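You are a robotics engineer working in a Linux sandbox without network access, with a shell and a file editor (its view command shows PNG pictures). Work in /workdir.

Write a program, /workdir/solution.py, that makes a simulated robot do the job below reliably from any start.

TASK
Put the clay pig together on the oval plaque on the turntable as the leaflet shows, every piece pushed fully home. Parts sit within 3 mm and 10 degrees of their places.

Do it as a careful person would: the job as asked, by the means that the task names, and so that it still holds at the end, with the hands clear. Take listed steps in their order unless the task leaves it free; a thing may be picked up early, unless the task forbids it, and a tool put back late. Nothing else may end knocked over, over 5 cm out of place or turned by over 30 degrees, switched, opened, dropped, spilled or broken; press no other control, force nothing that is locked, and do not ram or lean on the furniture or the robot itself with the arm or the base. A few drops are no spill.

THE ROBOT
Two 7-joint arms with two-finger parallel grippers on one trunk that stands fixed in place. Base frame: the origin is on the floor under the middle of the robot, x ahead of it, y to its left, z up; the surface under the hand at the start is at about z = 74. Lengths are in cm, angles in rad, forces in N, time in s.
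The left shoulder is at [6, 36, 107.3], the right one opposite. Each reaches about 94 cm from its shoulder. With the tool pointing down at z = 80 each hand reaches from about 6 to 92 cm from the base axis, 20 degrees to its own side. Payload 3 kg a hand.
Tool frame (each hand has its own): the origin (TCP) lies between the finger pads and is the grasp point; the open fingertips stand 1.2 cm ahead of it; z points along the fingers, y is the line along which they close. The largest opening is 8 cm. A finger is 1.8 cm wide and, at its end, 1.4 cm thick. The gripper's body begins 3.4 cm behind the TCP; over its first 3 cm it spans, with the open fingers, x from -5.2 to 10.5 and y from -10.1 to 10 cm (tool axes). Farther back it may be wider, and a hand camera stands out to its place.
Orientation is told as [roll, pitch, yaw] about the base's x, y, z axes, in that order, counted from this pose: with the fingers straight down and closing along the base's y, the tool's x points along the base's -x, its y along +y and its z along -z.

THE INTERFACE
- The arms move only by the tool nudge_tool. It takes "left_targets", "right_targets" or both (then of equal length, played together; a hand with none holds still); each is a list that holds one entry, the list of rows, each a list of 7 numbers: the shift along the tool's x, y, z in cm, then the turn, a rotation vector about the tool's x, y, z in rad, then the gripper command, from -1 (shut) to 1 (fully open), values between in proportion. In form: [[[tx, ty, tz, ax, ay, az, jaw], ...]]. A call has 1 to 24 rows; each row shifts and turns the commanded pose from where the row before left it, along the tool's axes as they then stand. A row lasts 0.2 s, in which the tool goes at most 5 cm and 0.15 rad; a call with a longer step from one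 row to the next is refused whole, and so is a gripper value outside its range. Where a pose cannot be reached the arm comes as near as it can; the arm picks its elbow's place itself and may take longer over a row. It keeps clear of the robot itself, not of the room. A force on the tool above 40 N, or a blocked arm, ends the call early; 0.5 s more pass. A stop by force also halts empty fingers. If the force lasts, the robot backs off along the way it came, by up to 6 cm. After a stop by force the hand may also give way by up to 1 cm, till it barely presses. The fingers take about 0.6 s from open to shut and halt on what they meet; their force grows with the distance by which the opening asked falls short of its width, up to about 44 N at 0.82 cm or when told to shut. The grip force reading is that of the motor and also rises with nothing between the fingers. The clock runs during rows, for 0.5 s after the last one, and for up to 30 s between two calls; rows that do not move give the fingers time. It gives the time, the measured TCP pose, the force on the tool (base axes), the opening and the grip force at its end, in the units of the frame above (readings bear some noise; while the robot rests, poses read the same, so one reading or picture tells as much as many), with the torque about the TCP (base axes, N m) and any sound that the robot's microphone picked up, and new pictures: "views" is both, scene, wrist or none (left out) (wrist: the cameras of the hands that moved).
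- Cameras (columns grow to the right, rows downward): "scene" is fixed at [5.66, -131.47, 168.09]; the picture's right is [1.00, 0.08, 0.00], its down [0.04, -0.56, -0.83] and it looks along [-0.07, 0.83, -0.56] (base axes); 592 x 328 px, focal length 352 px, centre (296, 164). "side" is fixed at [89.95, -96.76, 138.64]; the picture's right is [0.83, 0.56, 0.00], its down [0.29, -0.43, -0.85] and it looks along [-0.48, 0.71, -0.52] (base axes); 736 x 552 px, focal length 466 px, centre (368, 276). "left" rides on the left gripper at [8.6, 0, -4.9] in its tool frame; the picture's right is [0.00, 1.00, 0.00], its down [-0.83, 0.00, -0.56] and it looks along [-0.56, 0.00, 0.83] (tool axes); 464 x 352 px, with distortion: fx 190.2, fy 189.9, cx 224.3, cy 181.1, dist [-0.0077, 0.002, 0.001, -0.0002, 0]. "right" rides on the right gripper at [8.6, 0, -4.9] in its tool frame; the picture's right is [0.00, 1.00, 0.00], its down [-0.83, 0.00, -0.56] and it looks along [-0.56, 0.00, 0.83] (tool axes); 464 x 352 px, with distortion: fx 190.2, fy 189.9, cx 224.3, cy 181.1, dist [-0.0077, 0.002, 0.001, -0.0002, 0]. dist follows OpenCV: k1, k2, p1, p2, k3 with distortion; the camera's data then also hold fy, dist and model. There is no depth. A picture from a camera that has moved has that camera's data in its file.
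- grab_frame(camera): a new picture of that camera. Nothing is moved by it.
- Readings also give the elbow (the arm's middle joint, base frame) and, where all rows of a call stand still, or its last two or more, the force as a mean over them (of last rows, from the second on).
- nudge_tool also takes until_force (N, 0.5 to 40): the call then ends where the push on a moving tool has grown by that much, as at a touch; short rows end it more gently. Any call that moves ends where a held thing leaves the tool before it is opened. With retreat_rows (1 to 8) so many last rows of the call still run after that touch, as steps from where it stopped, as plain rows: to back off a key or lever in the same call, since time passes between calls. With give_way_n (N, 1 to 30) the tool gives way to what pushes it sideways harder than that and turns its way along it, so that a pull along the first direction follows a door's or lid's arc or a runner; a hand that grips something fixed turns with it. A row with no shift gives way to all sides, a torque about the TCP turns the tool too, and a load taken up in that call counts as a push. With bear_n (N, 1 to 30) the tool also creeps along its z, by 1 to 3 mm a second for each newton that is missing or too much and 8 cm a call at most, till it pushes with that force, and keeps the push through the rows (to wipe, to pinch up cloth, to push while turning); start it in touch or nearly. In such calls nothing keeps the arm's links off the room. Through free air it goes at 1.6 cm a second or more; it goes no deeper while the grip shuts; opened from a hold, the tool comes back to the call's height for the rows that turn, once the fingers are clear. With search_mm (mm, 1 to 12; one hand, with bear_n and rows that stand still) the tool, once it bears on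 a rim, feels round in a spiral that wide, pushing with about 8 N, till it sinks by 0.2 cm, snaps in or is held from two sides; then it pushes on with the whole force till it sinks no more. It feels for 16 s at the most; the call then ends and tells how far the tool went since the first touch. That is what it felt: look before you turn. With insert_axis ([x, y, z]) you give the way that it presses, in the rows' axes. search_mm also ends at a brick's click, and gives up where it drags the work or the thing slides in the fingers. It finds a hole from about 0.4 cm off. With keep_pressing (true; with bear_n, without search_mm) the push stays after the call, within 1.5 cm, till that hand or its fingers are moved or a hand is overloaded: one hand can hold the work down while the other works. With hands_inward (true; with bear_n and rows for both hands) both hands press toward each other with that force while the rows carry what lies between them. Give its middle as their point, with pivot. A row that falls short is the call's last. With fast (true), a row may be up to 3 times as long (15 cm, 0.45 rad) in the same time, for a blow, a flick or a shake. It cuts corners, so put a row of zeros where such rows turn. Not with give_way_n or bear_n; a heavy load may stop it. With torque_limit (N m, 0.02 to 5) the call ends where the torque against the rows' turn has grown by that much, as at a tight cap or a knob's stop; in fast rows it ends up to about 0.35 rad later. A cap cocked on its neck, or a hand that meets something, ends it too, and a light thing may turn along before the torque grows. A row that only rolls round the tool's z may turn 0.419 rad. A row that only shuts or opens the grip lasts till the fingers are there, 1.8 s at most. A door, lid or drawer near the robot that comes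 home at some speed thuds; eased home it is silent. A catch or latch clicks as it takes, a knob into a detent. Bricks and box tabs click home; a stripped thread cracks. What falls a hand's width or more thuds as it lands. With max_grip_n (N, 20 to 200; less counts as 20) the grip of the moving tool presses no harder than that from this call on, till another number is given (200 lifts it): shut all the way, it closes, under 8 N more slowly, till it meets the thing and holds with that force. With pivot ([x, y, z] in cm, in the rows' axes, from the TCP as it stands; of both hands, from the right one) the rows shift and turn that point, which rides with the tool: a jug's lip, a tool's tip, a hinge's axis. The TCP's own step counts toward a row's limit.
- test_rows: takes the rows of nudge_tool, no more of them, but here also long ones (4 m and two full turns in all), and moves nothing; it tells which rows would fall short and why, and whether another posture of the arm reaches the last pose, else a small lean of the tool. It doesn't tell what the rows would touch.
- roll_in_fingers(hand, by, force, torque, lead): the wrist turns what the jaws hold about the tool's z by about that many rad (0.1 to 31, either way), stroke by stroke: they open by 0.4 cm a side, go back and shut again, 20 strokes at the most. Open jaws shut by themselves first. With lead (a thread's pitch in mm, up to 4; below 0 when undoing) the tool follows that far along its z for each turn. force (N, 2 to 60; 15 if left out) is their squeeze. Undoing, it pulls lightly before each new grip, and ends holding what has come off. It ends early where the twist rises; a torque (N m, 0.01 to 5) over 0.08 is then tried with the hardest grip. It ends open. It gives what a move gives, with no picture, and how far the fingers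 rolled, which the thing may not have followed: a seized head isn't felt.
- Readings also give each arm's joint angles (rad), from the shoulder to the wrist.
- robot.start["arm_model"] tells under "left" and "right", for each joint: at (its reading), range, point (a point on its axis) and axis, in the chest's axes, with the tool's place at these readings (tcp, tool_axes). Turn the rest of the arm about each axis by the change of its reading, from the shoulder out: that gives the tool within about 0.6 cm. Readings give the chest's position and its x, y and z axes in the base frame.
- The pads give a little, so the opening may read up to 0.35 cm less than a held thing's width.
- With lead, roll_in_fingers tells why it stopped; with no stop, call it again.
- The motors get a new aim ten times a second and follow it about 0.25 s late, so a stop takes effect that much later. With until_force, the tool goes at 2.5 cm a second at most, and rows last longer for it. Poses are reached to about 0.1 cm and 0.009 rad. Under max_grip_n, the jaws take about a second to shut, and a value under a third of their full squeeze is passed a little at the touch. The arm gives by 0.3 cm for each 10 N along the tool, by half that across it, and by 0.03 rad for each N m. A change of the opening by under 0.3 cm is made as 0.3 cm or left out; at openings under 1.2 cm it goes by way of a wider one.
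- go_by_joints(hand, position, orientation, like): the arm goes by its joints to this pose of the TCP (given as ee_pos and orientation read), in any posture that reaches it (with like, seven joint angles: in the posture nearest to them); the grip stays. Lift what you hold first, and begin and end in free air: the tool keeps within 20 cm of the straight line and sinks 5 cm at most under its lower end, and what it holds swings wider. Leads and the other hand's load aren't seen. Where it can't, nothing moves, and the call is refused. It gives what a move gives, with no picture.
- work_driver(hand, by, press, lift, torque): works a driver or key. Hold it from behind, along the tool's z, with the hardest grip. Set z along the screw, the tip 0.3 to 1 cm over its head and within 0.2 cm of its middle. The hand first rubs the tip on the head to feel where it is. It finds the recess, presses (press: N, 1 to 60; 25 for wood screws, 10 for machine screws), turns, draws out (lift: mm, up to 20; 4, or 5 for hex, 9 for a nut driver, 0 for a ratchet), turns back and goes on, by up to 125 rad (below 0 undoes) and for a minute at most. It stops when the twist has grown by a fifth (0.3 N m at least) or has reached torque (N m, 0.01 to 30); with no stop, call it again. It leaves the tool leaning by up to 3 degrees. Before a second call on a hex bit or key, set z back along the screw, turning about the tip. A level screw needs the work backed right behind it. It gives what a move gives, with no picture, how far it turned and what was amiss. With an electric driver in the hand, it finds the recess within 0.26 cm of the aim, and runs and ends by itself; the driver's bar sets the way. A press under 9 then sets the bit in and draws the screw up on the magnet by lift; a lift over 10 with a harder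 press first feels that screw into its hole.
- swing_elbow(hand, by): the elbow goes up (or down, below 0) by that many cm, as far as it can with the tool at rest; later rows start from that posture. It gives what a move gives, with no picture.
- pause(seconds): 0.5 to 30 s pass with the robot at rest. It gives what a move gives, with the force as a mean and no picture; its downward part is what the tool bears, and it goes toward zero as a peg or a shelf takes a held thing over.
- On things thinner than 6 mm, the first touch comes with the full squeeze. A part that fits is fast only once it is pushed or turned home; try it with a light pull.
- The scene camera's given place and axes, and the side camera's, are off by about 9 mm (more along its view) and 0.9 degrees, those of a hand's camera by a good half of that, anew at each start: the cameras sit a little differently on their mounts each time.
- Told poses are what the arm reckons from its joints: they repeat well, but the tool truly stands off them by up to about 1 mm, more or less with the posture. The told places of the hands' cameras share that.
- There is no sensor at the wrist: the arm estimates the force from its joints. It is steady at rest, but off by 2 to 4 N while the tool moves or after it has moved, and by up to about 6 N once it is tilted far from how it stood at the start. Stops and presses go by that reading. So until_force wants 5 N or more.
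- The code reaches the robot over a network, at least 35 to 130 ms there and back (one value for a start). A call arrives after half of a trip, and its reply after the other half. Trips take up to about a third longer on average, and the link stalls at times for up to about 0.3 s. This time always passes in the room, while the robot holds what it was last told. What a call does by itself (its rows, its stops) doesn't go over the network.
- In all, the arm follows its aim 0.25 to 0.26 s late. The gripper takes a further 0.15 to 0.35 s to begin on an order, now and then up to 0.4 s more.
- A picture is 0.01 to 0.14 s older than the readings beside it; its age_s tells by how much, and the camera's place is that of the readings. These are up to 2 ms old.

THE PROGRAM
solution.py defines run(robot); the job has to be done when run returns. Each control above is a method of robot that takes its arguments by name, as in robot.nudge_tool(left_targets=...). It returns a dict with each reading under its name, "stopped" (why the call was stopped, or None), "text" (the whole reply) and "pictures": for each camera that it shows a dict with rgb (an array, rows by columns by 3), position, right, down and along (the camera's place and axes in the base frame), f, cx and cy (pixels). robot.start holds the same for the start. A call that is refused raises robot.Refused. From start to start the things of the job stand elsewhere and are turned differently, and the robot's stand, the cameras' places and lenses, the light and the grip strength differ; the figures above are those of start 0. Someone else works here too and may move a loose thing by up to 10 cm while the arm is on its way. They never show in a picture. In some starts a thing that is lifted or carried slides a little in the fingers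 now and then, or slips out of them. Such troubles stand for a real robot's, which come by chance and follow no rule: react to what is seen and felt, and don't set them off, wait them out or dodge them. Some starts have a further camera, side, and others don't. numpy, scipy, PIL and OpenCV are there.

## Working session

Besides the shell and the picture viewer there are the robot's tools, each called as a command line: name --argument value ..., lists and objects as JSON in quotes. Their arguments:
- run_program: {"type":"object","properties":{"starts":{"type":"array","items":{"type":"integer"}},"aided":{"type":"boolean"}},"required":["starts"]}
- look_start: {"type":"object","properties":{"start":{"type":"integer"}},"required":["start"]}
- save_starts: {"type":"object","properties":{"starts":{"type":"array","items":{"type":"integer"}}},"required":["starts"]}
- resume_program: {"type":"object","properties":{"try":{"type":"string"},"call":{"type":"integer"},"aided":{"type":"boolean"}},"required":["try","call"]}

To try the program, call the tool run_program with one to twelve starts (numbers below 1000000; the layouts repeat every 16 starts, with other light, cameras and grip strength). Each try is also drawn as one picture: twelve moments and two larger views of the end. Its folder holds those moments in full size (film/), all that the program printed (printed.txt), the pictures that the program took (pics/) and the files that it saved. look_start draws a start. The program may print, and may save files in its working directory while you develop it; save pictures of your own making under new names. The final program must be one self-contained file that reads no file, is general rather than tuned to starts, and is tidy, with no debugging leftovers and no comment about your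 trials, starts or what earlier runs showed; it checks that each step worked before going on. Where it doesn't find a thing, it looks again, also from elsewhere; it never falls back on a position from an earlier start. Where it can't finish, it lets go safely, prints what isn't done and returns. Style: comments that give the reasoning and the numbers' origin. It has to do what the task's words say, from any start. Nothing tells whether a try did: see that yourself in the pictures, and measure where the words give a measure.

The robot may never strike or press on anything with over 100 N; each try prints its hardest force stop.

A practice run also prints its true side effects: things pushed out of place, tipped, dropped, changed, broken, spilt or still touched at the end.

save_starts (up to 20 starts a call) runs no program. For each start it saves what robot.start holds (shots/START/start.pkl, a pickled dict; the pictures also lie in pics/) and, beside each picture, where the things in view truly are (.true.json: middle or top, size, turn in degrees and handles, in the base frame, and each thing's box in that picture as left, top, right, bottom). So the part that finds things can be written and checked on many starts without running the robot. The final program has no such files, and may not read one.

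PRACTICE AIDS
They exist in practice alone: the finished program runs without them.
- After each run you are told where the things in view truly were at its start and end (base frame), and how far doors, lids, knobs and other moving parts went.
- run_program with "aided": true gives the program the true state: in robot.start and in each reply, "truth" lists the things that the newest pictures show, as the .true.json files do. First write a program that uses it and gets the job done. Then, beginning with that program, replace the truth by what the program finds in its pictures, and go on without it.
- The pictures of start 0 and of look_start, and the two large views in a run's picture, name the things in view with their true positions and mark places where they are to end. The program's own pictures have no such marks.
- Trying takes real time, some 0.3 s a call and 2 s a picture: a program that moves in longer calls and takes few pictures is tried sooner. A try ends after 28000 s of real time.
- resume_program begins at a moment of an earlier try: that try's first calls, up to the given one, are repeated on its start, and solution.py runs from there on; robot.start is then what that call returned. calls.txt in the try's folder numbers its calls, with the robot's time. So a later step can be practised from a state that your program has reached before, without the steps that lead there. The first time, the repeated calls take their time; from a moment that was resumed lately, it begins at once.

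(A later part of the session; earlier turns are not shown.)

```bash
cd /workdir && cat dev/env.py dev/y_base.py dev/z_trace.py dev/e11.py dev/e12.py dev/e13.py; cat build_x lg
```

```text
import glob,sys
for f in sorted(glob.glob('/workdir/src/[a-w]_*.py')): exec(compile(open(f).read(),f,'exec'))
exec(open('/workdir/dev/y_base.py').read());exec(open('/workdir/dev/fake.py').read())
def sheet(ims,cols,name='/workdir/v/a.png'):
    ims=[np.clip(i,0,255).astype(np.uint8) for i in ims];ims=[i if i.ndim==3 else np.dstack([i]*3) for i in ims]
    while len(ims)%cols: ims.append(ims[0]*0)
    cv2.imwrite(name,np.vstack([np.hstack(ims[i:i+cols]) for i in range(0,len(ims),cols)])[:,:,::-1])
def overlay(view,things,half=None,X=None,n=260,extra=(),img=None):
    src=np.clip(view.rgb if img is None else img,0,255).astype(np.uint8)
    if X is None: A=np.eye(3)[:2];im=src.copy()
    else:
        c=view.project(np.array([X],float))[0];r=half*view.focal[0]/place(inverse(view.T),np.array(X,float))[2];k=n/2/r
        A=np.array([[k,0,n/2-k*c[0]],[0,k,n/2-k*c[1]]]);im=cv2.warpAffine(src,A,(n,n),flags=cv2.INTER_CUBIC)
    for t in things:
        p,nn,col=outline(view,t,[o for o in list(things)+list(extra) if o is not t])
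        for u in (view.project(p,t.T)@A[:,:2].T+A[:,2]) if len(p) else []: cv2.circle(im,tuple((u*8).round().astype(int)),6,(0,255,0),-1,cv2.LINE_AA,3)
    return im
CAM=pose(np.array([[0,1,0],[-np.cos(.597),0,-np.sin(.597)],[-np.sin(.597),0,np.cos(.597)]]).T,[8.6,0,-4.9])
def load_views(run,s,tags=None):
    rig=Rig(Fake(s%16));S=rig.read;V=[]
    if s>=16:
        P={h:{**json.load(open(f'/workdir/runs/{run}/pics/000_{h}.json')),'rgb':cv2.imread(f'/workdir/runs/{run}/pics/000_{h}.png')[:,:,::-1]} for h in HANDS}
        rig.read={**S,'pictures':P}
    E=Eyes(rig);V=list(E.first) if s<16 else []
    for e in pickle.load(open(f'/workdir/runs/{run}/log.pkl','rb')):
        if tags and e['tag'] not in tags: continue
        h=e['hand'];rig.read=e['read'];V.append(E.view(h,e['pic']));V[-1].tag=e['tag'];V[-1].truth=e.get('truth')
    return V
def true_calibrate(V,s):
    R=true_room(s);th=[R.turntable,R.block,R.plaque]
    fit(th,V,[R.leaflet],[belief(.02,.001)]*3,(10,6,3,2,1.5),MOUNT_BELIEF);return R
yaw=lambda T:round(np.degrees(np.arctan2(T[1,0],T[0,0])),1)
def tape_job(run,upto=10**9):
    "job with furniture settled and all views of a tape"
    rp=Replay(run);job=Job(Rig(Wrap(rp)));job.find_furniture();V=list(job.eyes.first)
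    for n,(name,k,r) in enumerate(rp.calls[:upto]):
        if name=='grab_frame':
            job.rp=rp;V.append(view_at(job,n))
    job.settle_furniture(V);return job,V
exec(open('/workdir/dev/z_trace.py').read())
def states(run):
    out=[]
    with open(f'/workdir/runs/{run}/states.pkl','rb') as f:
        try:
            while True: out.append(pickle.load(f))
        except EOFError: return out
def read_at(rp,n): return [c[2] for c in rp.calls[:n+1] if 'left_orientation' in c[2]][-1]
def job_at(run,n,fake=False,tag=None):
    "the job as it was at the last snapshot at or before call n; replays from there, or moves a stand-in"
    run=glob.glob(f'/workdir/runs/*{run}')[-1].split('/')[-1]
    m,tag,S=[s for s in states(run) if s[0]<=n and tag in(None,s[1])][-1];rp=Replay(run);w=Wrap(rp);job=Job(Rig(w));thaw(job,S);rp.n=w.n=m;job.rig.read=read_at(rp,m);job.rp=rp
    for k in range(m+1): w.truth=rp.calls[k][2].get('truth') or w.truth
    if fake:
        fk=Fake(0);fk.q={h:job.rig.joints(h) for h in HANDS};fk.g={h:job.rig.gap(h) for h in HANDS};fk.width=lambda h:fk.g[h] if job.rig.load[h] else 0;w.r=fk
    return job
def view_at(job,n):
    name,k,_=job.rp.calls[n];job.rig.read=read_at(job.rp,n);v=job.eyes.view(k['camera'],job.rp.reply(n)['pictures'][k['camera']]);v.n=n;v.truth=[true_thing(x) for x in job.rp.calls[n][2].get('truth') or [] if x['name'] in NAMES];return v


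import sys,pickle,time,json
class Tee:
    def __init__(s): s.f=open('log.txt','w',buffering=1)
    def write(s,t): s.f.write(t)
    def flush(s): pass
np.set_printoptions(precision=2,suppress=True,linewidth=170)
def dirn(az,el): return np.array([np.cos(el*DEG)*np.cos(az*DEG),np.cos(el*DEG)*np.sin(az*DEG),np.sin(el*DEG)])
NAMES={'clay apple':'apple','clay arm':'arm','clay collar':'collar','clay ear':'ear','clay pig body':'body','clay pig head':'head','clay snout':'snout','clay trotter':'trotter','curly clay tail':'tail','pointed clay hat':'hat','oval clay plaque':'plaque'}
def true_thing(t):
    k=NAMES[t['name']];R=about(2,t['yaw']*DEG)@about(0,t['tilt']*DEG)
    zc=t['size'][2]/2-(1.2 if k in('arm','ear','snout','tail','hat') else 0)
    return thing_at(k,pose(R,np.array(t['centre'])-R[:,2]*zc))
LEAF=[(19.2,12,0),(21.2,1,-4),(23.3,.2,-7.6),(22.4,-6.3,-3.6),(24,2,-1.2),(19.2,3.1,-1.4),(22,7.7,-.9),(23.9,-.3,10.3),(23.2,-2.8,6.5),(23.4,-3.5,0),(22.3,3,-8),(20.7,7.2,-1.5),(23.2,9.3,-3),(23.9,3.2,-13),(23.7,-7.9,.4),(19.6,11.7,-3.2)]
def true_room(s):
    sys.path.insert(0,'/workdir');from tool_truth import truth
    L=truth(s%16);P=[t for t in L if 'plaque' in t['name']][0]
    c=np.array(P['centre'][:2]);lx,ly,la=LEAF[s%16]
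    room=Room(thing_at('turntable',pose(at=np.r_[c,PLATE_Z])),thing_at('block',pose(at=np.r_[c+[-1,-28],BLOCK_Z])),thing_at('leaflet',pose(about(2,la*DEG)@about(1,30*DEG),np.r_[c+[lx,ly],74.5])),true_thing(P))
    room.loose=[true_thing(t) for t in L if t['name'] in NAMES and t is not P]
    if s%16==7: room.loose.append(true_thing(dict(name='curly clay tail',yaw=-34,tilt=90,size=[1.3,1.3,3.4],centre=[49.2,-24.1,75.6])))
    return room
class Wrap:
    "logs calls"
    def __init__(s,r):
        s.r=r;s.Refused=r.Refused;s.n=0;s.npic=0;s.truth=r.start.get('truth') or [];s.tape=None if type(r).__name__ in('Fake','Replay') else open('tape.pkl','wb')
        s.keep('start',{},r.start)
        s.start=dict(r.start)
        if 'arm_model' not in s.start:
            S=pickle.load(open('/workdir/shots/0/start.pkl','rb'));s.start['arm_model']=S['arm_model'];s.start['chest position']=S['chest position']
    def keep(s,name,k,r):
        if s.tape: pickle.dump((name,k,{**r,'pictures':{c:{**p,'rgb':None} for c,p in r.get('pictures',{}).items()}}),s.tape);s.tape.flush()
    def __getattr__(s,name):
        def f(**k):
            try: r=getattr(s.r,name)(**k)
            except s.Refused as e: print('Refused',name,{a:np.round(b,2).tolist() if isinstance(b,list) else b for a,b in k.items()},e);raise
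            s.n+=1;s.keep(name,k,r);s.truth=r.get('truth') or s.truth
            h=k.get('hand') or k.get('camera') or ('left' if 'left_targets' in k else 'right')
            if name in('nudge_tool','go_by_joints','pause'):
                rows=np.array(k[h+'_targets'][0]) if name=='nudge_tool' else None
                d='' if rows is None else f"{len(rows)}r {rows[:,:3].sum(0)} j{rows[-1,6]*4+4:.1f} "+str({a:(np.round(b,2).tolist() if a=='insert_axis' else b) for a,b in k.items() if 'targets' not in a} or '')
                extra=[l for l in r['text'].split('\n') if l and not l.startswith(('t:','left','right','chest','stops so','truth'))]
                print(f"#{s.n} {r['t']:6.1f} {h[0]} {name[:5]} {d} -> {r[h+'_ee_pos']} F{r.get(h+'_mean force',r[h+'_force'])} M{r[h+'_moment']} g{r[h+'_finger_gap']}/{r[h+'_gripper_force']}",' | '.join(extra)[:330])
            return r
        return f


def P(*a): print(*a)
def rv(T): return np.degrees(turn_vector(T[:3,:3])).round(0)
def truths(job): return [true_thing(t) for t in job.rig.robot.truth if t['name'] in NAMES]
def err(job,thing):
    c=[t for t in truths(job) if t.kind==thing.kind]
    if not c: return ''
    t=min(c,key=lambda t:np.linalg.norm(middle(t)-middle(thing)))
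    return f'[err {thing.kind} {((middle(thing)-middle(t))*10).round(1)} {np.degrees(angle_between(t.T[:3,2],thing.T[:3,2])):.0f}d' +(f' x{np.degrees(angle_between(t.T[:3,0],thing.T[:3,0])):.0f}' if KINDS.get(thing.kind) is None or KINDS[thing.kind].turns else '')+']'
def trace(cls,name,pre=None,post=None):
    f=getattr(cls,name) if cls else globals()[name]
    def g(*a,**k):
        if pre: pre(*a,**k)
        c=time.process_time();r=f(*a,**k)
        if post: post(r,time.process_time()-c,*a,**k)
        return r
    if cls: setattr(cls,name,g)
    else: globals()[name]=g
def pdesc(p):
    if not p: return None
    el=lambda T:f"el{np.degrees(np.arcsin(np.clip(-T[2,2],-1,1))):.0f}/az{np.degrees(np.arctan2(T[1,2],T[0,2])):.0f}/cam{np.degrees(np.arctan2(T[1,0],T[0,0])):.0f}"
    if isinstance(p,Reach): return f'{el(p.T)} c{p.cost:.1f}'
    return f"{p.hand} {p.part.kind} c{p.cost:.1f} w{p.width:.1f} op{p.pick.opening:.1f} pick {pdesc(p.pick)} seat {pdesc(p.seat)}"
def freeze(job):
    room,rig=job.room,job.rig;th=lambda t:t and (t.kind,t.T)
    return dict(f=[th(t) for t in room.furniture()+[room.plaque]],centre=room.centre,built=[th(t) for t in room.built],loose=[th(t) for t in room.loose],insp=[t in job.inspected for t in room.loose],
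        mounts=job.eyes.mounts,bal=job.eyes.balances,aim=rig.aim,opening=rig.opening,load={h:th(t) for h,t in rig.load.items()},slid=job.slid,trail=rig.trail,pic=rig.robot.npic)
def thaw(job,S):
    th=lambda t:t and thing_at(*t);rig=job.rig
    room=job.room=rig.room=Room(*map(th,S['f']));room.centre=S['centre'];room.built=list(map(th,S['built']));room.loose=list(map(th,S['loose']))
    job.seated=dict(enumerate(room.built));job.slid=S.get('slid');rig.trail=S.get('trail',rig.trail);job.inspected=[t for t,i in zip(room.loose,S['insp']) if i];job.eyes.mounts=S['mounts'];job.eyes.balances=S['bal'];rig.aim=S['aim'];rig.opening=S['opening'];rig.load={h:th(t) for h,t in S['load'].items()}
def snap(job,tag):
    n=job.rig.robot.n
    if job.rig.robot.tape: pickle.dump((n,tag,freeze(job)),job.states);job.states.flush()
def load_state(run,n):
    with open(f'/workdir/runs/{run}/states.pkl','rb') as f:
        while True:
            m,tag,S=pickle.load(f)
            if m==n: return S
def install():
    def adv(j,i): snap(j,'advance');P(f'== step {i} {"end" if i is None else STEPS[i][0]} call {j.rig.robot.n} t {j.rig.read["t"]:.0f}')
    trace(Job,'advance',adv)
    for n in('prove','search_plate','inspect','search','push_turntable','lay_down','make_room','find_pig','look_over'): trace(Job,n,lambda j,*a,n=n:P('--',n,[getattr(x,'kind',x) for x in a if isinstance(x,(Thing,np.ndarray,str,int))]))
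    trace(Job,'confirm',None,lambda r,c,j,p,v:P('   confirm',p.kind,middle(p),p.T[:3,2],err(j,p)))
    trace(Job,'find_parts',None,lambda r,c,j,*a,**k:P(f'-- parts {c:.0f}s missing',j.missing(),' '.join(f'{t.kind[:3]}{middle(t)[:2].round(0)}t{np.degrees(np.arccos(t.T[2,2])):.0f}' for t in j.room.loose)))
    trace(Job,'gauge_load',lambda j,*a:snap(j,'load'),lambda r,c,j,h,*a:P(f'   load {j.rig.load[h].T[:3,3]} {j.rig.load[h].T[:3,2]}',err(j,j.held(h))))
    trace(Job,'gauge',lambda j,*a:snap(j,'gauge'),lambda r,c,j,h,i,w,*d:P(f'   OFF {(r[1][:3,3]*10).round(1)} {rv(r[1])} {c:.1f}s n{len(w)} x{cross(j,i):.0f}',err(j,j.host(i)),true_off(j,j.held(h),i)))
    trace(Job,'let_go',lambda j,*a:snap(j,'let_go'),lambda r,c,j,h,i,*a:P(f'   CHECK',true_off(j,j.room.built[-1],i)))
    trace(None,'colour_votes',None,lambda r,c,t,v,*a:sys._getframe(2).f_code.co_name!='gauge_seat' and P(f'   votes {t.kind} {r.round()} v{len(v)}'))
    trace(Rig,'way',None,lambda r,c,*a:(c>3 or r is None) and P(f'   way {c:.1f}s',r and len(r)))
    trace(None,'refit',None,lambda r,c,t,v,*a,**k:P(f'   refit {t.kind} {r[0]:.2f} {r[1]:.0f} v{len(v)} {c:.1f}s'))
    trace(None,'nostrils',None,lambda r,c,s,v,*a:r and P(f'   nostrils {v.hand[0]} {r[0]/DEG:.1f} +-{r[1]/DEG:.1f} {r[2]:.2f}'))
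    trace(None,'read_tokens',None,lambda r,c,*a:P('   tokens',r))
    for n in('plan_twist','plan_move','plan_seat','plan_shift'): trace(None,n,None,lambda r,c,*a,n=n,**k:P(f'   {n} {c:.1f}s',pdesc(r)))
    trace(None,'plan_slide',None,lambda r,c,*a:P(f'   plan_slide {c:.1f}s',r))
def cross(j,i): return np.degrees(angle_between(*[(j.rig.tool(h)@j.eyes.mounts[h])[:3,3]-j.goal(i)[:3,3] for h in HANDS]))
def true_off(j,part,i):
    "offset of the part's box middle from where it belongs, in the seat's frame; and tilt's difference"
    raw=[t for t in j.rig.robot.truth if t['name'] in NAMES];a=[t for t in raw if NAMES[t['name']]==part.kind];b=[true_thing(t) for t in raw if NAMES[t['name']]==STEPS[i][1]]
    if not a or not b: return ''
    t=min(a,key=lambda t:np.linalg.norm(np.array(t['centre'])-middle(part)));G=b[0].T@STEPS[i][2];zc=t['size'][2]/2-(1.2 if part.kind in('arm','ear','snout','tail','hat') else 0)
    return f"TRUE {((place(inverse(G),t['centre'])-zc*EZ)*10).round(1)} {t['tilt']-np.degrees(np.arccos(np.clip(G[2,2],-1,1))):.0f}d"
def start_job(robot):
    sys.stdout=Tee();install();job=Job(Rig(Wrap(robot)));job.states=open('states.pkl','wb');return job
def run(robot):
    import traceback
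    job=start_job(robot)
    try: job.work()
    except Exception: P(traceback.format_exc())
    try: job.finish()
    except Exception: P(traceback.format_exc())
    P('FINAL',' | '.join(f'{p.kind} '+true_off(job,p,i)[5:] for i,p in job.seated.items()))
    P('END',len(job.room.built),job.rig.read['t'],time.process_time())
def run(robot):
    job=start_job(robot);thaw(job,load_state('018_start1',680));rig=job.rig;h='right'
    def show(tag):
        job.eyes.take('left');job.eyes.take(h)
        P(tag,[(t['name'][-5:],t['centre'],t['tilt']) for t in rig.robot.truth if t['name'][-4:] in(' hat','head','body')])
    show('home')
    a=rig.aim[h]
    rig.glide(h,shifted(a,-0.6*EZ),pace=0.1);rig.stand(h,3);show('pushed')
    rig.glide(h,shifted(a,0.6*EZ),pace=0.1);rig.stand(h,3);show('pulled')
    rig.glide(h,a,pace=0.1);show('back')
    rig.jaws(h,3.5);rig.glide(h,shifted(a,2.9*EZ));rig.jaws(h,0);show('over')
    for dz in (2.3,2.0,1.7,1.4,1.1):
        rig.glide(h,shifted(a,dz*EZ),pace=0.1);rig.stand(h,3)
        if rig.force(h)[2]>28: break
    show('pressed')
    rig.glide(h,shifted(a,2.9*EZ));rig.jaws(h,3.5);rig.glide(h,a);rig.jaws(h,0);show('regrip')
    rig.glide(h,shifted(a,0.6*EZ),pace=0.1);rig.stand(h,3);show('pulled')
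    rig.glide(h,a,pace=0.1);rig.jaws(h,3.5)
def run(robot):
    import traceback
    job=start_job(robot);s0=Job.seat;done=set();dice=np.random.default_rng(int(robot.start['left_ee_pos'][0]*100))
    def seat(j,h,i,reach):
        rig=j.rig
        if i not in done and STEPS[i][0] not in('body','head'):
            done.add(i)
            for _ in range(30):
                at=place(j.room.turntable.T,dirn(dice.uniform(0,360),0)*dice.uniform(5,11)+dice.uniform(4,7)*EZ);T=pose(reach.T[:3,:3] if _%2 else rig.tool(h)[:3,:3],at)
                if j.room.clearance(T[None],6)[0]>1.2 and len(rig.postures(h,T)):
                    try: rig.go(h,T)
                    except NoWay: continue
                    P('Step INJECT drop at',at);rig.jaws(h,6);rig.jaws(h,0);j.still_holds(h)
        return s0(j,h,i,reach)
    Job.seat=seat
    try: job.work()
    except Exception: P(traceback.format_exc())
    try: job.finish()
    except Exception: P(traceback.format_exc())
    P('FINAL',' | '.join(f'{p.kind} '+true_off(job,p,i)[5:] for i,p in job.seated.items()))
    P('END',len(job.room.built),job.rig.read['t'],time.process_time())
#!/bin/bash
cd /workdir; cat src/[a-w]_*.py dev/y_base.py dev/z_trace.py dev/$1.py > solution.py
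#!/usr/bin/env python3
# lg RUN [from_call [to_call]] [-v|-m] : compact log (-m: with gauges)
import sys,re,glob,signal
signal.signal(signal.SIGPIPE,signal.SIG_DFL)
a=[x for x in sys.argv[1:] if x[0]!='-'];v='-v' in sys.argv;mid='-m' in sys.argv;d=glob.glob(f'/workdir/runs/*{a[0]}')[-1];lo=int(a[1]) if len(a)>1 else 0;hi=int(a[2]) if len(a)>2 else 1e9
n=0;out='';sq=lambda s:re.sub(r'\s+',' ',s).replace('[ ','[').replace(' ]',']').replace('. ',' ').replace('.]',']').strip();last=None
r=lambda x:re.sub(r'-?\d+\.?\d*',lambda k:str(round(float(k[0]))),x)
for l in open(d+'/log.txt'):
    if l[0]=='#': n=int(l[1:].split()[0])
    if not lo<=n<=hi: continue
    s=sq(re.sub(r'\|? ?hardest press of base.*','',l))
    if v: print(s[:210]);continue
    if l[0]=='#':
        m=re.search(r' g[\d.-]+/[\d.-]+ (.+)',s)
        if m and not m[1].startswith('age'): out+='F' if 'changed by as' in m[1] and not mid else f' !#{n} {m[1][:70]}!'
    elif l.startswith('=='): w=s.split();out+=f'\n{w[3]}@{w[5]}:' if mid or w[2]!=last else f' @{w[5]}';last=w[2];first=1
    elif s.startswith('refit'): out+=' '+s.split()[2][1:] if mid else ''
    elif s.startswith('OFF'):
        m=re.match(r'OFF (\[.*?\]) (\[.*?\]) \S+ (n\d) (\S+)',s);t=re.search(r'TRUE (.*)',s)
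        out+=f" {m[3]}{r(m[1])}{r(m[2])}"+(f"T{r(t[1])}" if t else '') if mid else (' '+(m[4] if m[3]=='n2' else 'n1'))*first+'*';first=0
    elif s.startswith('CHECK'): out+=' ok'+r(s[10:])
    elif s.startswith('votes'): out+=' v'+'/'.join(re.findall(r'\d+',s)[:2]) if 'end' not in out[-400:] or mid else ''
    elif s.startswith('-- parts'): out+=' parts'+re.search(r'missing (\[.*?\])',s)[1].replace('[]','')
    elif s.startswith('--'): out+=' '+s.split()[1].replace('search_plate','PLATE').replace('prove','PROV')[:5].replace('searc','sear').replace('inspe','insp').replace('make_','make').replace('lay_d','lay').replace('push_','push').replace('find_','find')
    elif s.startswith('nostrils'): w=s.split();out+=f' N{w[1]}{round(float(w[2]))}'+'?'*(float(w[4])<.3)
    elif s.startswith('way'): out+=' '+s.replace(' ','_')
    elif s.startswith('plan_'): w=s.split();out+=f" {w[0][5:7]}:{'-' if w[2]=='None' else w[2][0]+w[4][1:] if w[0]!='plan_seat' and len(w)>4 and w[0]!='plan_slide' else w[-1]}"
    elif s.startswith('FINAL'): out+='\n'+r(s)
    elif s.startswith(('Step','END','Trace','File','The ','Not','Refused')) or 'Error' in s: out+=f' <{s[:110]}>'
print(out)
```

```bash
cd /workdir && export OPENBLAS_NUM_THREADS=1 && ./lg 021_start5 | cut -c1-900; grep -n "search_plate\|-- parts\|INJECT" runs/021_start*/log.txt | cut -c1-220
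```

```text
 parts
body@42: insp mo:l4.0 @55 se:c1.0 x68***** v492/2 ok [0 0 0] 0d
apple@80: insp mo:l3.3 @92 se:c1.2 <Step INJECT drop at [65.32 -0.46 86.69]> <Step 2: the apple slipped out> @95 sear parts['apple'] @103 PLATE parts @115 insp mo:l3.4 @129 se:c1.3 x120**** v493/1 ok [0 0 1] 0d
trotter@154: insp insp mo:- mo:- make mo:- mo:l5.7 sh:l6.3 lay @181 insp mo:- mo:l5.6 @195 se:c1.2 <Step INJECT drop at [71.22 -5.65 87.3]> <Step 3: the trotter slipped out> @201 sear parts @223 insp mo:- mo:- make mo:l8.3 sh:l5.6 lay @244 insp mo:- mo:l8.3 @258 se:c2.6 x93***** v88/1 ok [0 1 0] 0d
trotter@288: PROV @292 mo:- make sh:l21.2 lay sear parts @311 insp <Step 4: the trotter is not where it was seen> @322 sear parts @328 insp mo:- make mo:r5.7 sh:l13.6 lay sear parts @352 insp mo:r6.1 @371 se:c1.2 <Step INJECT drop at [67.04 -0.29 87.45]> <Step 4: the trotter slipped out> @374 sear parts['trotter'] @383 PLATE parts @394 insp <Step 4: the trotter is not where it was seen> @405 sear parts['trotter'] @415 parts['trotter'] @454 PLATE parts @468 insp <Step 4: the trotter is not where it was seen> @477 sear parts['trotter'] @488 parts['trotter'] @537 PLATE parts @547 insp <Step 4: the trotter is not where it was seen> @556 sear parts['trotter'] @568 parts['trotter'] @607
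FINAL body [0 0 0] 0d | apple [0 1 1] 0d | trotter [0 1 0] 0d <END 3 926.4 135.026004165>
runs/021_start5/log.txt:27:-- parts 16s missing [] bod[72. 13.]t0 hea[72. 24.]t0 tro[76.  4.]t0 tro[51.  4.]t0 sno[ 50. -26.]t0 ear[ 54. -33.]t90 arm[ 68. -54.]t90 ear[ 75. -31.]t90 arm[ 54. -53.]t90 tai[ 77. -44.]t90 co
runs/021_start5/log.txt:107:Step INJECT drop at [65.32 -0.46 86.69]
runs/021_start5/log.txt:119:-- parts 0s missing ['apple'] hea[72. 24.]t0 tro[76.  4.]t0 tro[51.  4.]t0 sno[ 50. -26.]t0 ear[ 54. -33.]t90 arm[ 68. -54.]t90 ear[ 75. -31.]t90 arm[ 54. -53.]t90 tai[ 77. -44.]t90 col[57. 25
runs/021_start5/log.txt:121:-- search_plate []
runs/021_start5/log.txt:129:-- parts 1s missing [] hea[72. 24.]t0 tro[76.  4.]t0 tro[51.  4.]t0 sno[ 50. -26.]t0 ear[ 54. -33.]t90 arm[ 68. -54.]t90 ear[ 75. -31.]t90 arm[ 54. -53.]t90 tai[ 77. -44.]t90 col[57. 25.]t0 ha
runs/021_start5/log.txt:260:Step INJECT drop at [71.22 -5.65 87.3 ]
runs/021_start5/log.txt:286:-- parts 1s missing [] hea[72. 24.]t0 ear[ 54. -33.]t90 arm[ 68. -54.]t90 ear[ 75. -31.]t90 arm[ 54. -53.]t90 tai[ 77. -44.]t90 col[57. 25.]t0 hat[ 60. -50.]t0 tro[51.  4.]t0 tro[75.  8.]t139 
runs/021_start5/log.txt:424:-- parts 1s missing [] hea[72. 24.]t0 ear[ 54. -33.]t90 arm[ 68. -54.]t90 ear[ 75. -31.]t90 arm[ 54. -53.]t90 tai[ 77. -44.]t90 col[57. 25.]t0 hat[ 60. -50.]t0 sno[ 50. -26.]t0 tro[63. 13.]t0
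runs/021_start5/log.txt:447:-- parts 0s missing [] hea[72. 24.]t0 ear[ 54. -33.]t90 arm[ 68. -54.]t90 ear[ 75. -31.]t90 arm[ 54. -53.]t90 tai[ 77. -44.]t90 col[57. 25.]t0 hat[ 60. -50.]t0 sno[ 50. -26.]t0 tro[63. 14.]t93
runs/021_start5/log.txt:487:-- parts 1s missing [] hea[72. 24.]t0 ear[ 54. -33.]t90 arm[ 68. -54.]t90 ear[ 75. -31.]t90 arm[ 54. -53.]t90 tai[ 77. -44.]t90 col[57. 25.]t0 hat[ 60. -50.]t0 sno[ 50. -26.]t0 tro[61. 14.]t0
runs/021_start5/log.txt:518:Step INJECT drop at [67.04 -0.29 87.45]
runs/021_start5/log.txt:529:-- parts 0s missing ['trotter'] hea[72. 24.]t0 ear[ 54. -33.]t90 arm[ 68. -54.]t90 ear[ 75. -31.]t90 arm[ 54. -53.]t90 tai[ 77. -44.]t90 col[57. 25.]t0 hat[ 60. -50.]t0 sno[ 50. -26.]t0
runs/021_start5/log.txt:531:-- search_plate []
runs/021_start5/log.txt:538:-- parts 5s missing [] hea[72. 24.]t0 ear[ 54. -33.]t90 arm[ 68. -54.]t90 ear[ 75. -31.]t90 arm[ 54. -53.]t90 tai[ 77. -44.]t90 col[57. 25.]t0 hat[ 60. -50.]t0 sno[ 50. -26.]t0 tro[ 63. -11.]t
runs/021_start5/log.txt:566:-- parts 0s missing ['trotter'] hea[72. 24.]t0 ear[ 54. -33.]t90 arm[ 68. -54.]t90 arm[ 54. -53.]t90 tai[ 77. -44.]t90 col[57. 25.]t0 hat[ 60. -50.]t0 sno[ 50. -26.]t0 ear[ 75. -31.]t90
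runs/021_start5/log.txt:591:-- parts 14s missing ['trotter'] hea[72. 24.]t0 sno[ 50. -26.]t0 arm[ 68. -54.]t90 tai[ 75. -31.]t90 ear[ 77. -44.]t88 arm[ 54. -53.]t90 ear[ 54. -34.]t90 col[57. 25.]t0 hat[ 60. -50.]t0
runs/021_start5/log.txt:593:-- search_plate []
runs/021_start5/log.txt:603:-- parts 6s missing [] hea[72. 24.]t0 sno[ 50. -26.]t0 arm[ 68. -54.]t90 tai[ 75. -31.]t90 ear[ 77. -44.]t88 arm[ 54. -53.]t90 ear[ 54. -34.]t90 col[57. 25.]t0 hat[ 60. -50.]t0 tro[ 64. -14.]t
runs/021_start5/log.txt:630:-- parts 0s missing ['trotter'] hea[72. 24.]t0 sno[ 50. -26.]t0 arm[ 68. -54.]t90 ear[ 77. -44.]t88 arm[ 54. -53.]t90 ear[ 54. -34.]t90 col[57. 25.]t0 hat[ 60. -50.]t0 tai[ 75. -31.]t90
runs/021_start5/log.txt:674:-- parts 6s missing ['trotter'] hea[72. 24.]t0 sno[ 50. -26.]t0 arm[ 68. -54.]t90 ear[ 77. -44.]t88 arm[ 54. -53.]t90 ear[ 54. -34.]t90 col[57. 25.]t0 hat[ 60. -50.]t0 tai[ 75. -31.]t90
runs/021_start5/log.txt:676:-- search_plate []
runs/021_start5/log.txt:682:-- parts 11s missing [] hea[72. 24.]t0 sno[ 50. -26.]t0 arm[ 68. -54.]t90 ear[ 77. -44.]t88 arm[ 54. -53.]t90 ear[ 54. -34.]t90 col[57. 25.]t0 hat[ 60. -50.]t0 tai[ 75. -31.]t90 tro[ 64. -13.]
runs/021_start5/log.txt:710:-- parts 0s missing ['trotter'] hea[72. 24.]t0 sno[ 50. -26.]t0 arm[ 68. -54.]t90 ear[ 77. -44.]t88 arm[ 54. -53.]t90 ear[ 54. -34.]t90 col[57. 25.]t0 hat[ 60. -50.]t0 tai[ 75. -31.]t90
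runs/021_start5/log.txt:744:-- parts 4s missing ['trotter'] hea[72. 24.]t0 sno[ 50. -26.]t0 arm[ 68. -54.]t90 ear[ 77. -44.]t88 arm[ 54. -53.]t90 ear[ 54. -34.]t90 col[57. 25.]t0 hat[ 60. -50.]t0 tai[ 75. -31.]t90
runs/021_start8/log.txt:31:-- parts 20s missing [] bod[67. 13.]t0 hea[67. 24.]t0 tro[45.  0.]t0 tro[49. 29.]t0 ear[ 57. -50.]t90 tai[ 52. -49.]t90 sno[ 60. -27.]t0 arm[ 75. -40.]t90 arm[ 69. -35.]t90 ear[ 45. -31.]t32 co
runs/021_start8/log.txt:105:-- parts 1s missing [] hea[67. 24.]t0 tro[45.  0.]t0 tro[49. 29.]t0 ear[ 57. -50.]t90 tai[ 52. -49.]t90 sno[ 60. -27.]t0 arm[ 75. -40.]t90 arm[ 69. -35.]t90 ear[ 45. -31.]t32 col[67. 33.]t0 ha
runs/021_start8/log.txt:130:Step INJECT drop at [51.74 -7.99 86.71]
runs/021_start8/log.txt:147:-- parts 0s missing ['apple'] hea[67. 24.]t0 tro[45.  0.]t0 tro[49. 29.]t0 ear[ 57. -50.]t90 tai[ 52. -49.]t90 sno[ 60. -27.]t0 arm[ 75. -40.]t90 arm[ 69. -35.]t90 col[67. 33.]t0 hat[ 70. -27.
runs/021_start8/log.txt:149:-- search_plate []
runs/021_start8/log.txt:158:-- parts 1s missing [] hea[67. 24.]t0 tro[45.  0.]t0 tro[49. 29.]t0 ear[ 57. -50.]t90 tai[ 52. -49.]t90 sno[ 60. -27.]t0 arm[ 75. -40.]t90 arm[ 69. -35.]t90 col[67. 33.]t0 hat[ 70. -27.]t0 ear
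runs/021_start8/log.txt:247:Step INJECT drop at [55.63 -1.67 86.19]
runs/021_start8/log.txt:260:-- parts 0s missing ['trotter'] hea[67. 24.]t0 ear[ 57. -50.]t90 tai[ 52. -49.]t90 sno[ 60. -27.]t0 arm[ 75. -40.]t90 arm[ 69. -35.]t90 col[67. 33.]t0 hat[ 70. -27.]t0 ear[ 45. -31.]t32 tro[45
runs/021_start8/log.txt:315:-- search_plate []
runs/021_start8/log.txt:323:-- parts 2s missing [] hea[67. 24.]t0 ear[ 57. -50.]t90 tai[ 52. -49.]t90 sno[ 60. -27.]t0 arm[ 75. -40.]t90 arm[ 69. -35.]t90 col[67. 33.]t0 hat[ 70. -27.]t0 ear[ 45. -31.]t32 tro[ 60. -13.]t
runs/021_start8/log.txt:350:-- parts 0s missing ['trotter'] hea[67. 24.]t0 ear[ 57. -50.]t90 tai[ 52. -49.]t90 sno[ 60. -27.]t0 arm[ 75. -40.]t90 col[67. 33.]t0 hat[ 70. -27.]t0 arm[ 69. -35.]t90 ear[ 45. -31.]t32
runs/021_start8/log.txt:388:-- parts 6s missing ['trotter'] hea[67. 24.]t0 tai[ 52. -49.]t90 sno[ 60. -27.]t0 arm[ 75. -40.]t90 col[67. 33.]t0 hat[ 70. -27.]t0 arm[ 69. -35.]t90 ear[ 45. -31.]t32 ear[ 58. -50.]t90
runs/021_start8/log.txt:390:-- search_plate []
runs/021_start8/log.txt:405:-- parts 7s missing ['trotter'] hea[67. 24.]t0 tai[ 52. -49.]t90 sno[ 60. -27.]t0 arm[ 75. -40.]t90 col[67. 33.]t0 hat[ 70. -27.]t0 arm[ 69. -35.]t90 ear[ 45. -31.]t32 ear[ 58. -50.]t90
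runs/021_start8/log.txt:444:-- parts 4s missing ['trotter'] hea[67. 24.]t0 tai[ 52. -49.]t90 sno[ 60. -27.]t0 arm[ 75. -40.]t90 col[67. 33.]t0 hat[ 70. -27.]t0 arm[ 69. -35.]t90 ear[ 45. -31.]t32 ear[ 58. -50.]t90
runs/021_start8/log.txt:446:-- search_plate []
runs/021_start8/log.txt:452:-- parts 4s missing [] hea[67. 24.]t0 tai[ 52. -49.]t90 sno[ 60. -27.]t0 arm[ 75. -40.]t90 col[67. 33.]t0 hat[ 70. -27.]t0 arm[ 69. -35.]t90 ear[ 45. -31.]t32 ear[ 58. -50.]t90 tro[ 59. -14.]t
runs/021_start8/log.txt:483:-- parts 0s missing ['trotter'] hea[67. 24.]t0 tai[ 52. -49.]t90 sno[ 60. -27.]t0 arm[ 75. -40.]t90 col[67. 33.]t0 hat[ 70. -27.]t0 arm[ 69. -35.]t90 ear[ 58. -50.]t90 ear[ 45. -31.]t32
runs/021_start8/log.txt:517:-- parts 6s missing ['trotter'] hea[67. 24.]t0 tai[ 52. -49.]t90 sno[ 60. -27.]t0 arm[ 75. -40.]t90 col[67. 33.]t0 hat[ 70. -27.]t0 arm[ 69. -35.]t90 ear[ 58. -50.]t90 ear[ 45. -31.]t32
runs/021_start9/log.txt:26:-- parts 25s missing [] bod[67. 13.]t0 hea[67. 24.]t0 ear[ 59. -48.]t90 arm[ 46. -41.]t90 arm[ 75. -33.]t90 ear[ 53. -26.]t90 sno[ 51. -51.]t180 tai[ 43. -40.]t0 tro[43.  9.]t66 tro[75. 26.]t77
runs/021_start9/log.txt:106:Step INJECT drop at [ 53.67 -16.58  85.17]
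runs/021_start9/log.txt:126:-- parts 1s missing ['apple'] hea[67. 24.]t0 ear[ 59. -48.]t90 arm[ 46. -41.]t90 arm[ 75. -33.]t90 sno[ 51. -51.]t180 tai[ 43. -40.]t0 tro[43.  9.]t66 tro[75. 26.]t77 col[44. 21.]t178 hat[ 69.
runs/021_start9/log.txt:128:-- search_plate []
runs/021_start9/log.txt:136:-- parts 1s missing [] hea[67. 24.]t0 ear[ 59. -48.]t90 arm[ 46. -41.]t90 arm[ 75. -33.]t90 sno[ 51. -51.]t180 tai[ 43. -40.]t0 tro[43.  9.]t66 tro[75. 26.]t77 col[44. 21.]t178 hat[ 69. -39.]t
runs/021_start9/log.txt:230:Step INJECT drop at [ 53.96 -17.12  86.91]
runs/021_start9/log.txt:249:-- parts 0s missing ['trotter'] hea[67. 24.]t0 ear[ 59. -48.]t90 arm[ 46. -41.]t90 arm[ 75. -33.]t90 sno[ 51. -51.]t180 tai[ 43. -40.]t0 col[44. 21.]t178 hat[ 69. -39.]t0 ear[ 53. -26.]t90 tro
runs/021_start9/log.txt:341:-- search_plate []
runs/021_start9/log.txt:349:-- parts 9s missing [] hea[67. 24.]t0 ear[ 59. -48.]t90 arm[ 46. -41.]t90 arm[ 75. -33.]t90 sno[ 51. -51.]t180 tai[ 43. -40.]t0 col[44. 21.]t178 hat[ 69. -39.]t0 ear[ 53. -26.]t90 tro[ 59. -13
runs/021_start9/log.txt:381:-- parts 0s missing ['trotter'] hea[67. 24.]t0 ear[ 59. -48.]t90 arm[ 46. -41.]t90 sno[ 51. -51.]t180 tai[ 43. -40.]t0 col[44. 21.]t178 hat[ 69. -39.]t0 ear[ 53. -26.]t90 arm[ 75. -33.]t90
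runs/021_start9/log.txt:430:-- parts 5s missing ['trotter'] hea[67. 24.]t0 ear[ 59. -48.]t90 arm[ 46. -41.]t90 sno[ 51. -51.]t180 tai[ 43. -40.]t0 col[44. 21.]t178 hat[ 69. -39.]t0 ear[ 53. -26.]t90 arm[ 75. -33.]t90
runs/021_start9/log.txt:432:-- search_plate []
runs/021_start9/log.txt:439:-- parts 9s missing [] hea[67. 24.]t0 ear[ 59. -48.]t90 arm[ 46. -41.]t90 sno[ 51. -51.]t180 tai[ 43. -40.]t0 col[44. 21.]t178 hat[ 69. -39.]t0 ear[ 53. -26.]t90 arm[ 75. -33.]t90 tro[ 59. -14
runs/021_start9/log.txt:471:-- parts 0s missing ['trotter'] hea[67. 24.]t0 ear[ 59. -48.]t90 arm[ 46. -41.]t90 sno[ 51. -51.]t180 tai[ 43. -40.]t0 col[44. 21.]t178 hat[ 69. -39.]t0 ear[ 53. -26.]t90 arm[ 75. -33.]t90
runs/021_start9/log.txt:510:-- parts 4s missing ['trotter'] hea[67. 24.]t0 ear[ 59. -48.]t90 arm[ 46. -41.]t90 sno[ 51. -51.]t180 tai[ 43. -40.]t0 col[44. 21.]t178 hat[ 69. -39.]t0 ear[ 53. -26.]t90 arm[ 75. -33.]t90
runs/021_start9/log.txt:512:-- search_plate []
runs/021_start9/log.txt:518:-- parts 4s missing [] hea[67. 24.]t0 ear[ 59. -48.]t90 arm[ 46. -41.]t90 sno[ 51. -51.]t180 tai[ 43. -40.]t0 col[44. 21.]t178 hat[ 69. -39.]t0 ear[ 53. -26.]t90 arm[ 75. -33.]t90 tro[ 59. -13
runs/021_start9/log.txt:544:-- parts 1s missing ['trotter', 'arm', 'arm', 'collar', 'tail', 'head', 'snout', 'ear', 'hat'] ear[ 53. -26.]t90
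runs/021_start9/log.txt:569:-- parts 10s missing ['trotter'] ear[ 53. -26.]t90 hea[67. 24.]t0 ear[ 59. -48.]t90 arm[ 75. -33.]t90 arm[ 46. -41.]t90 sno[ 51. -51.]t180 tai[ 43. -40.]t0 hat[ 69. -39.]t0 col[44. 21.]t0
```

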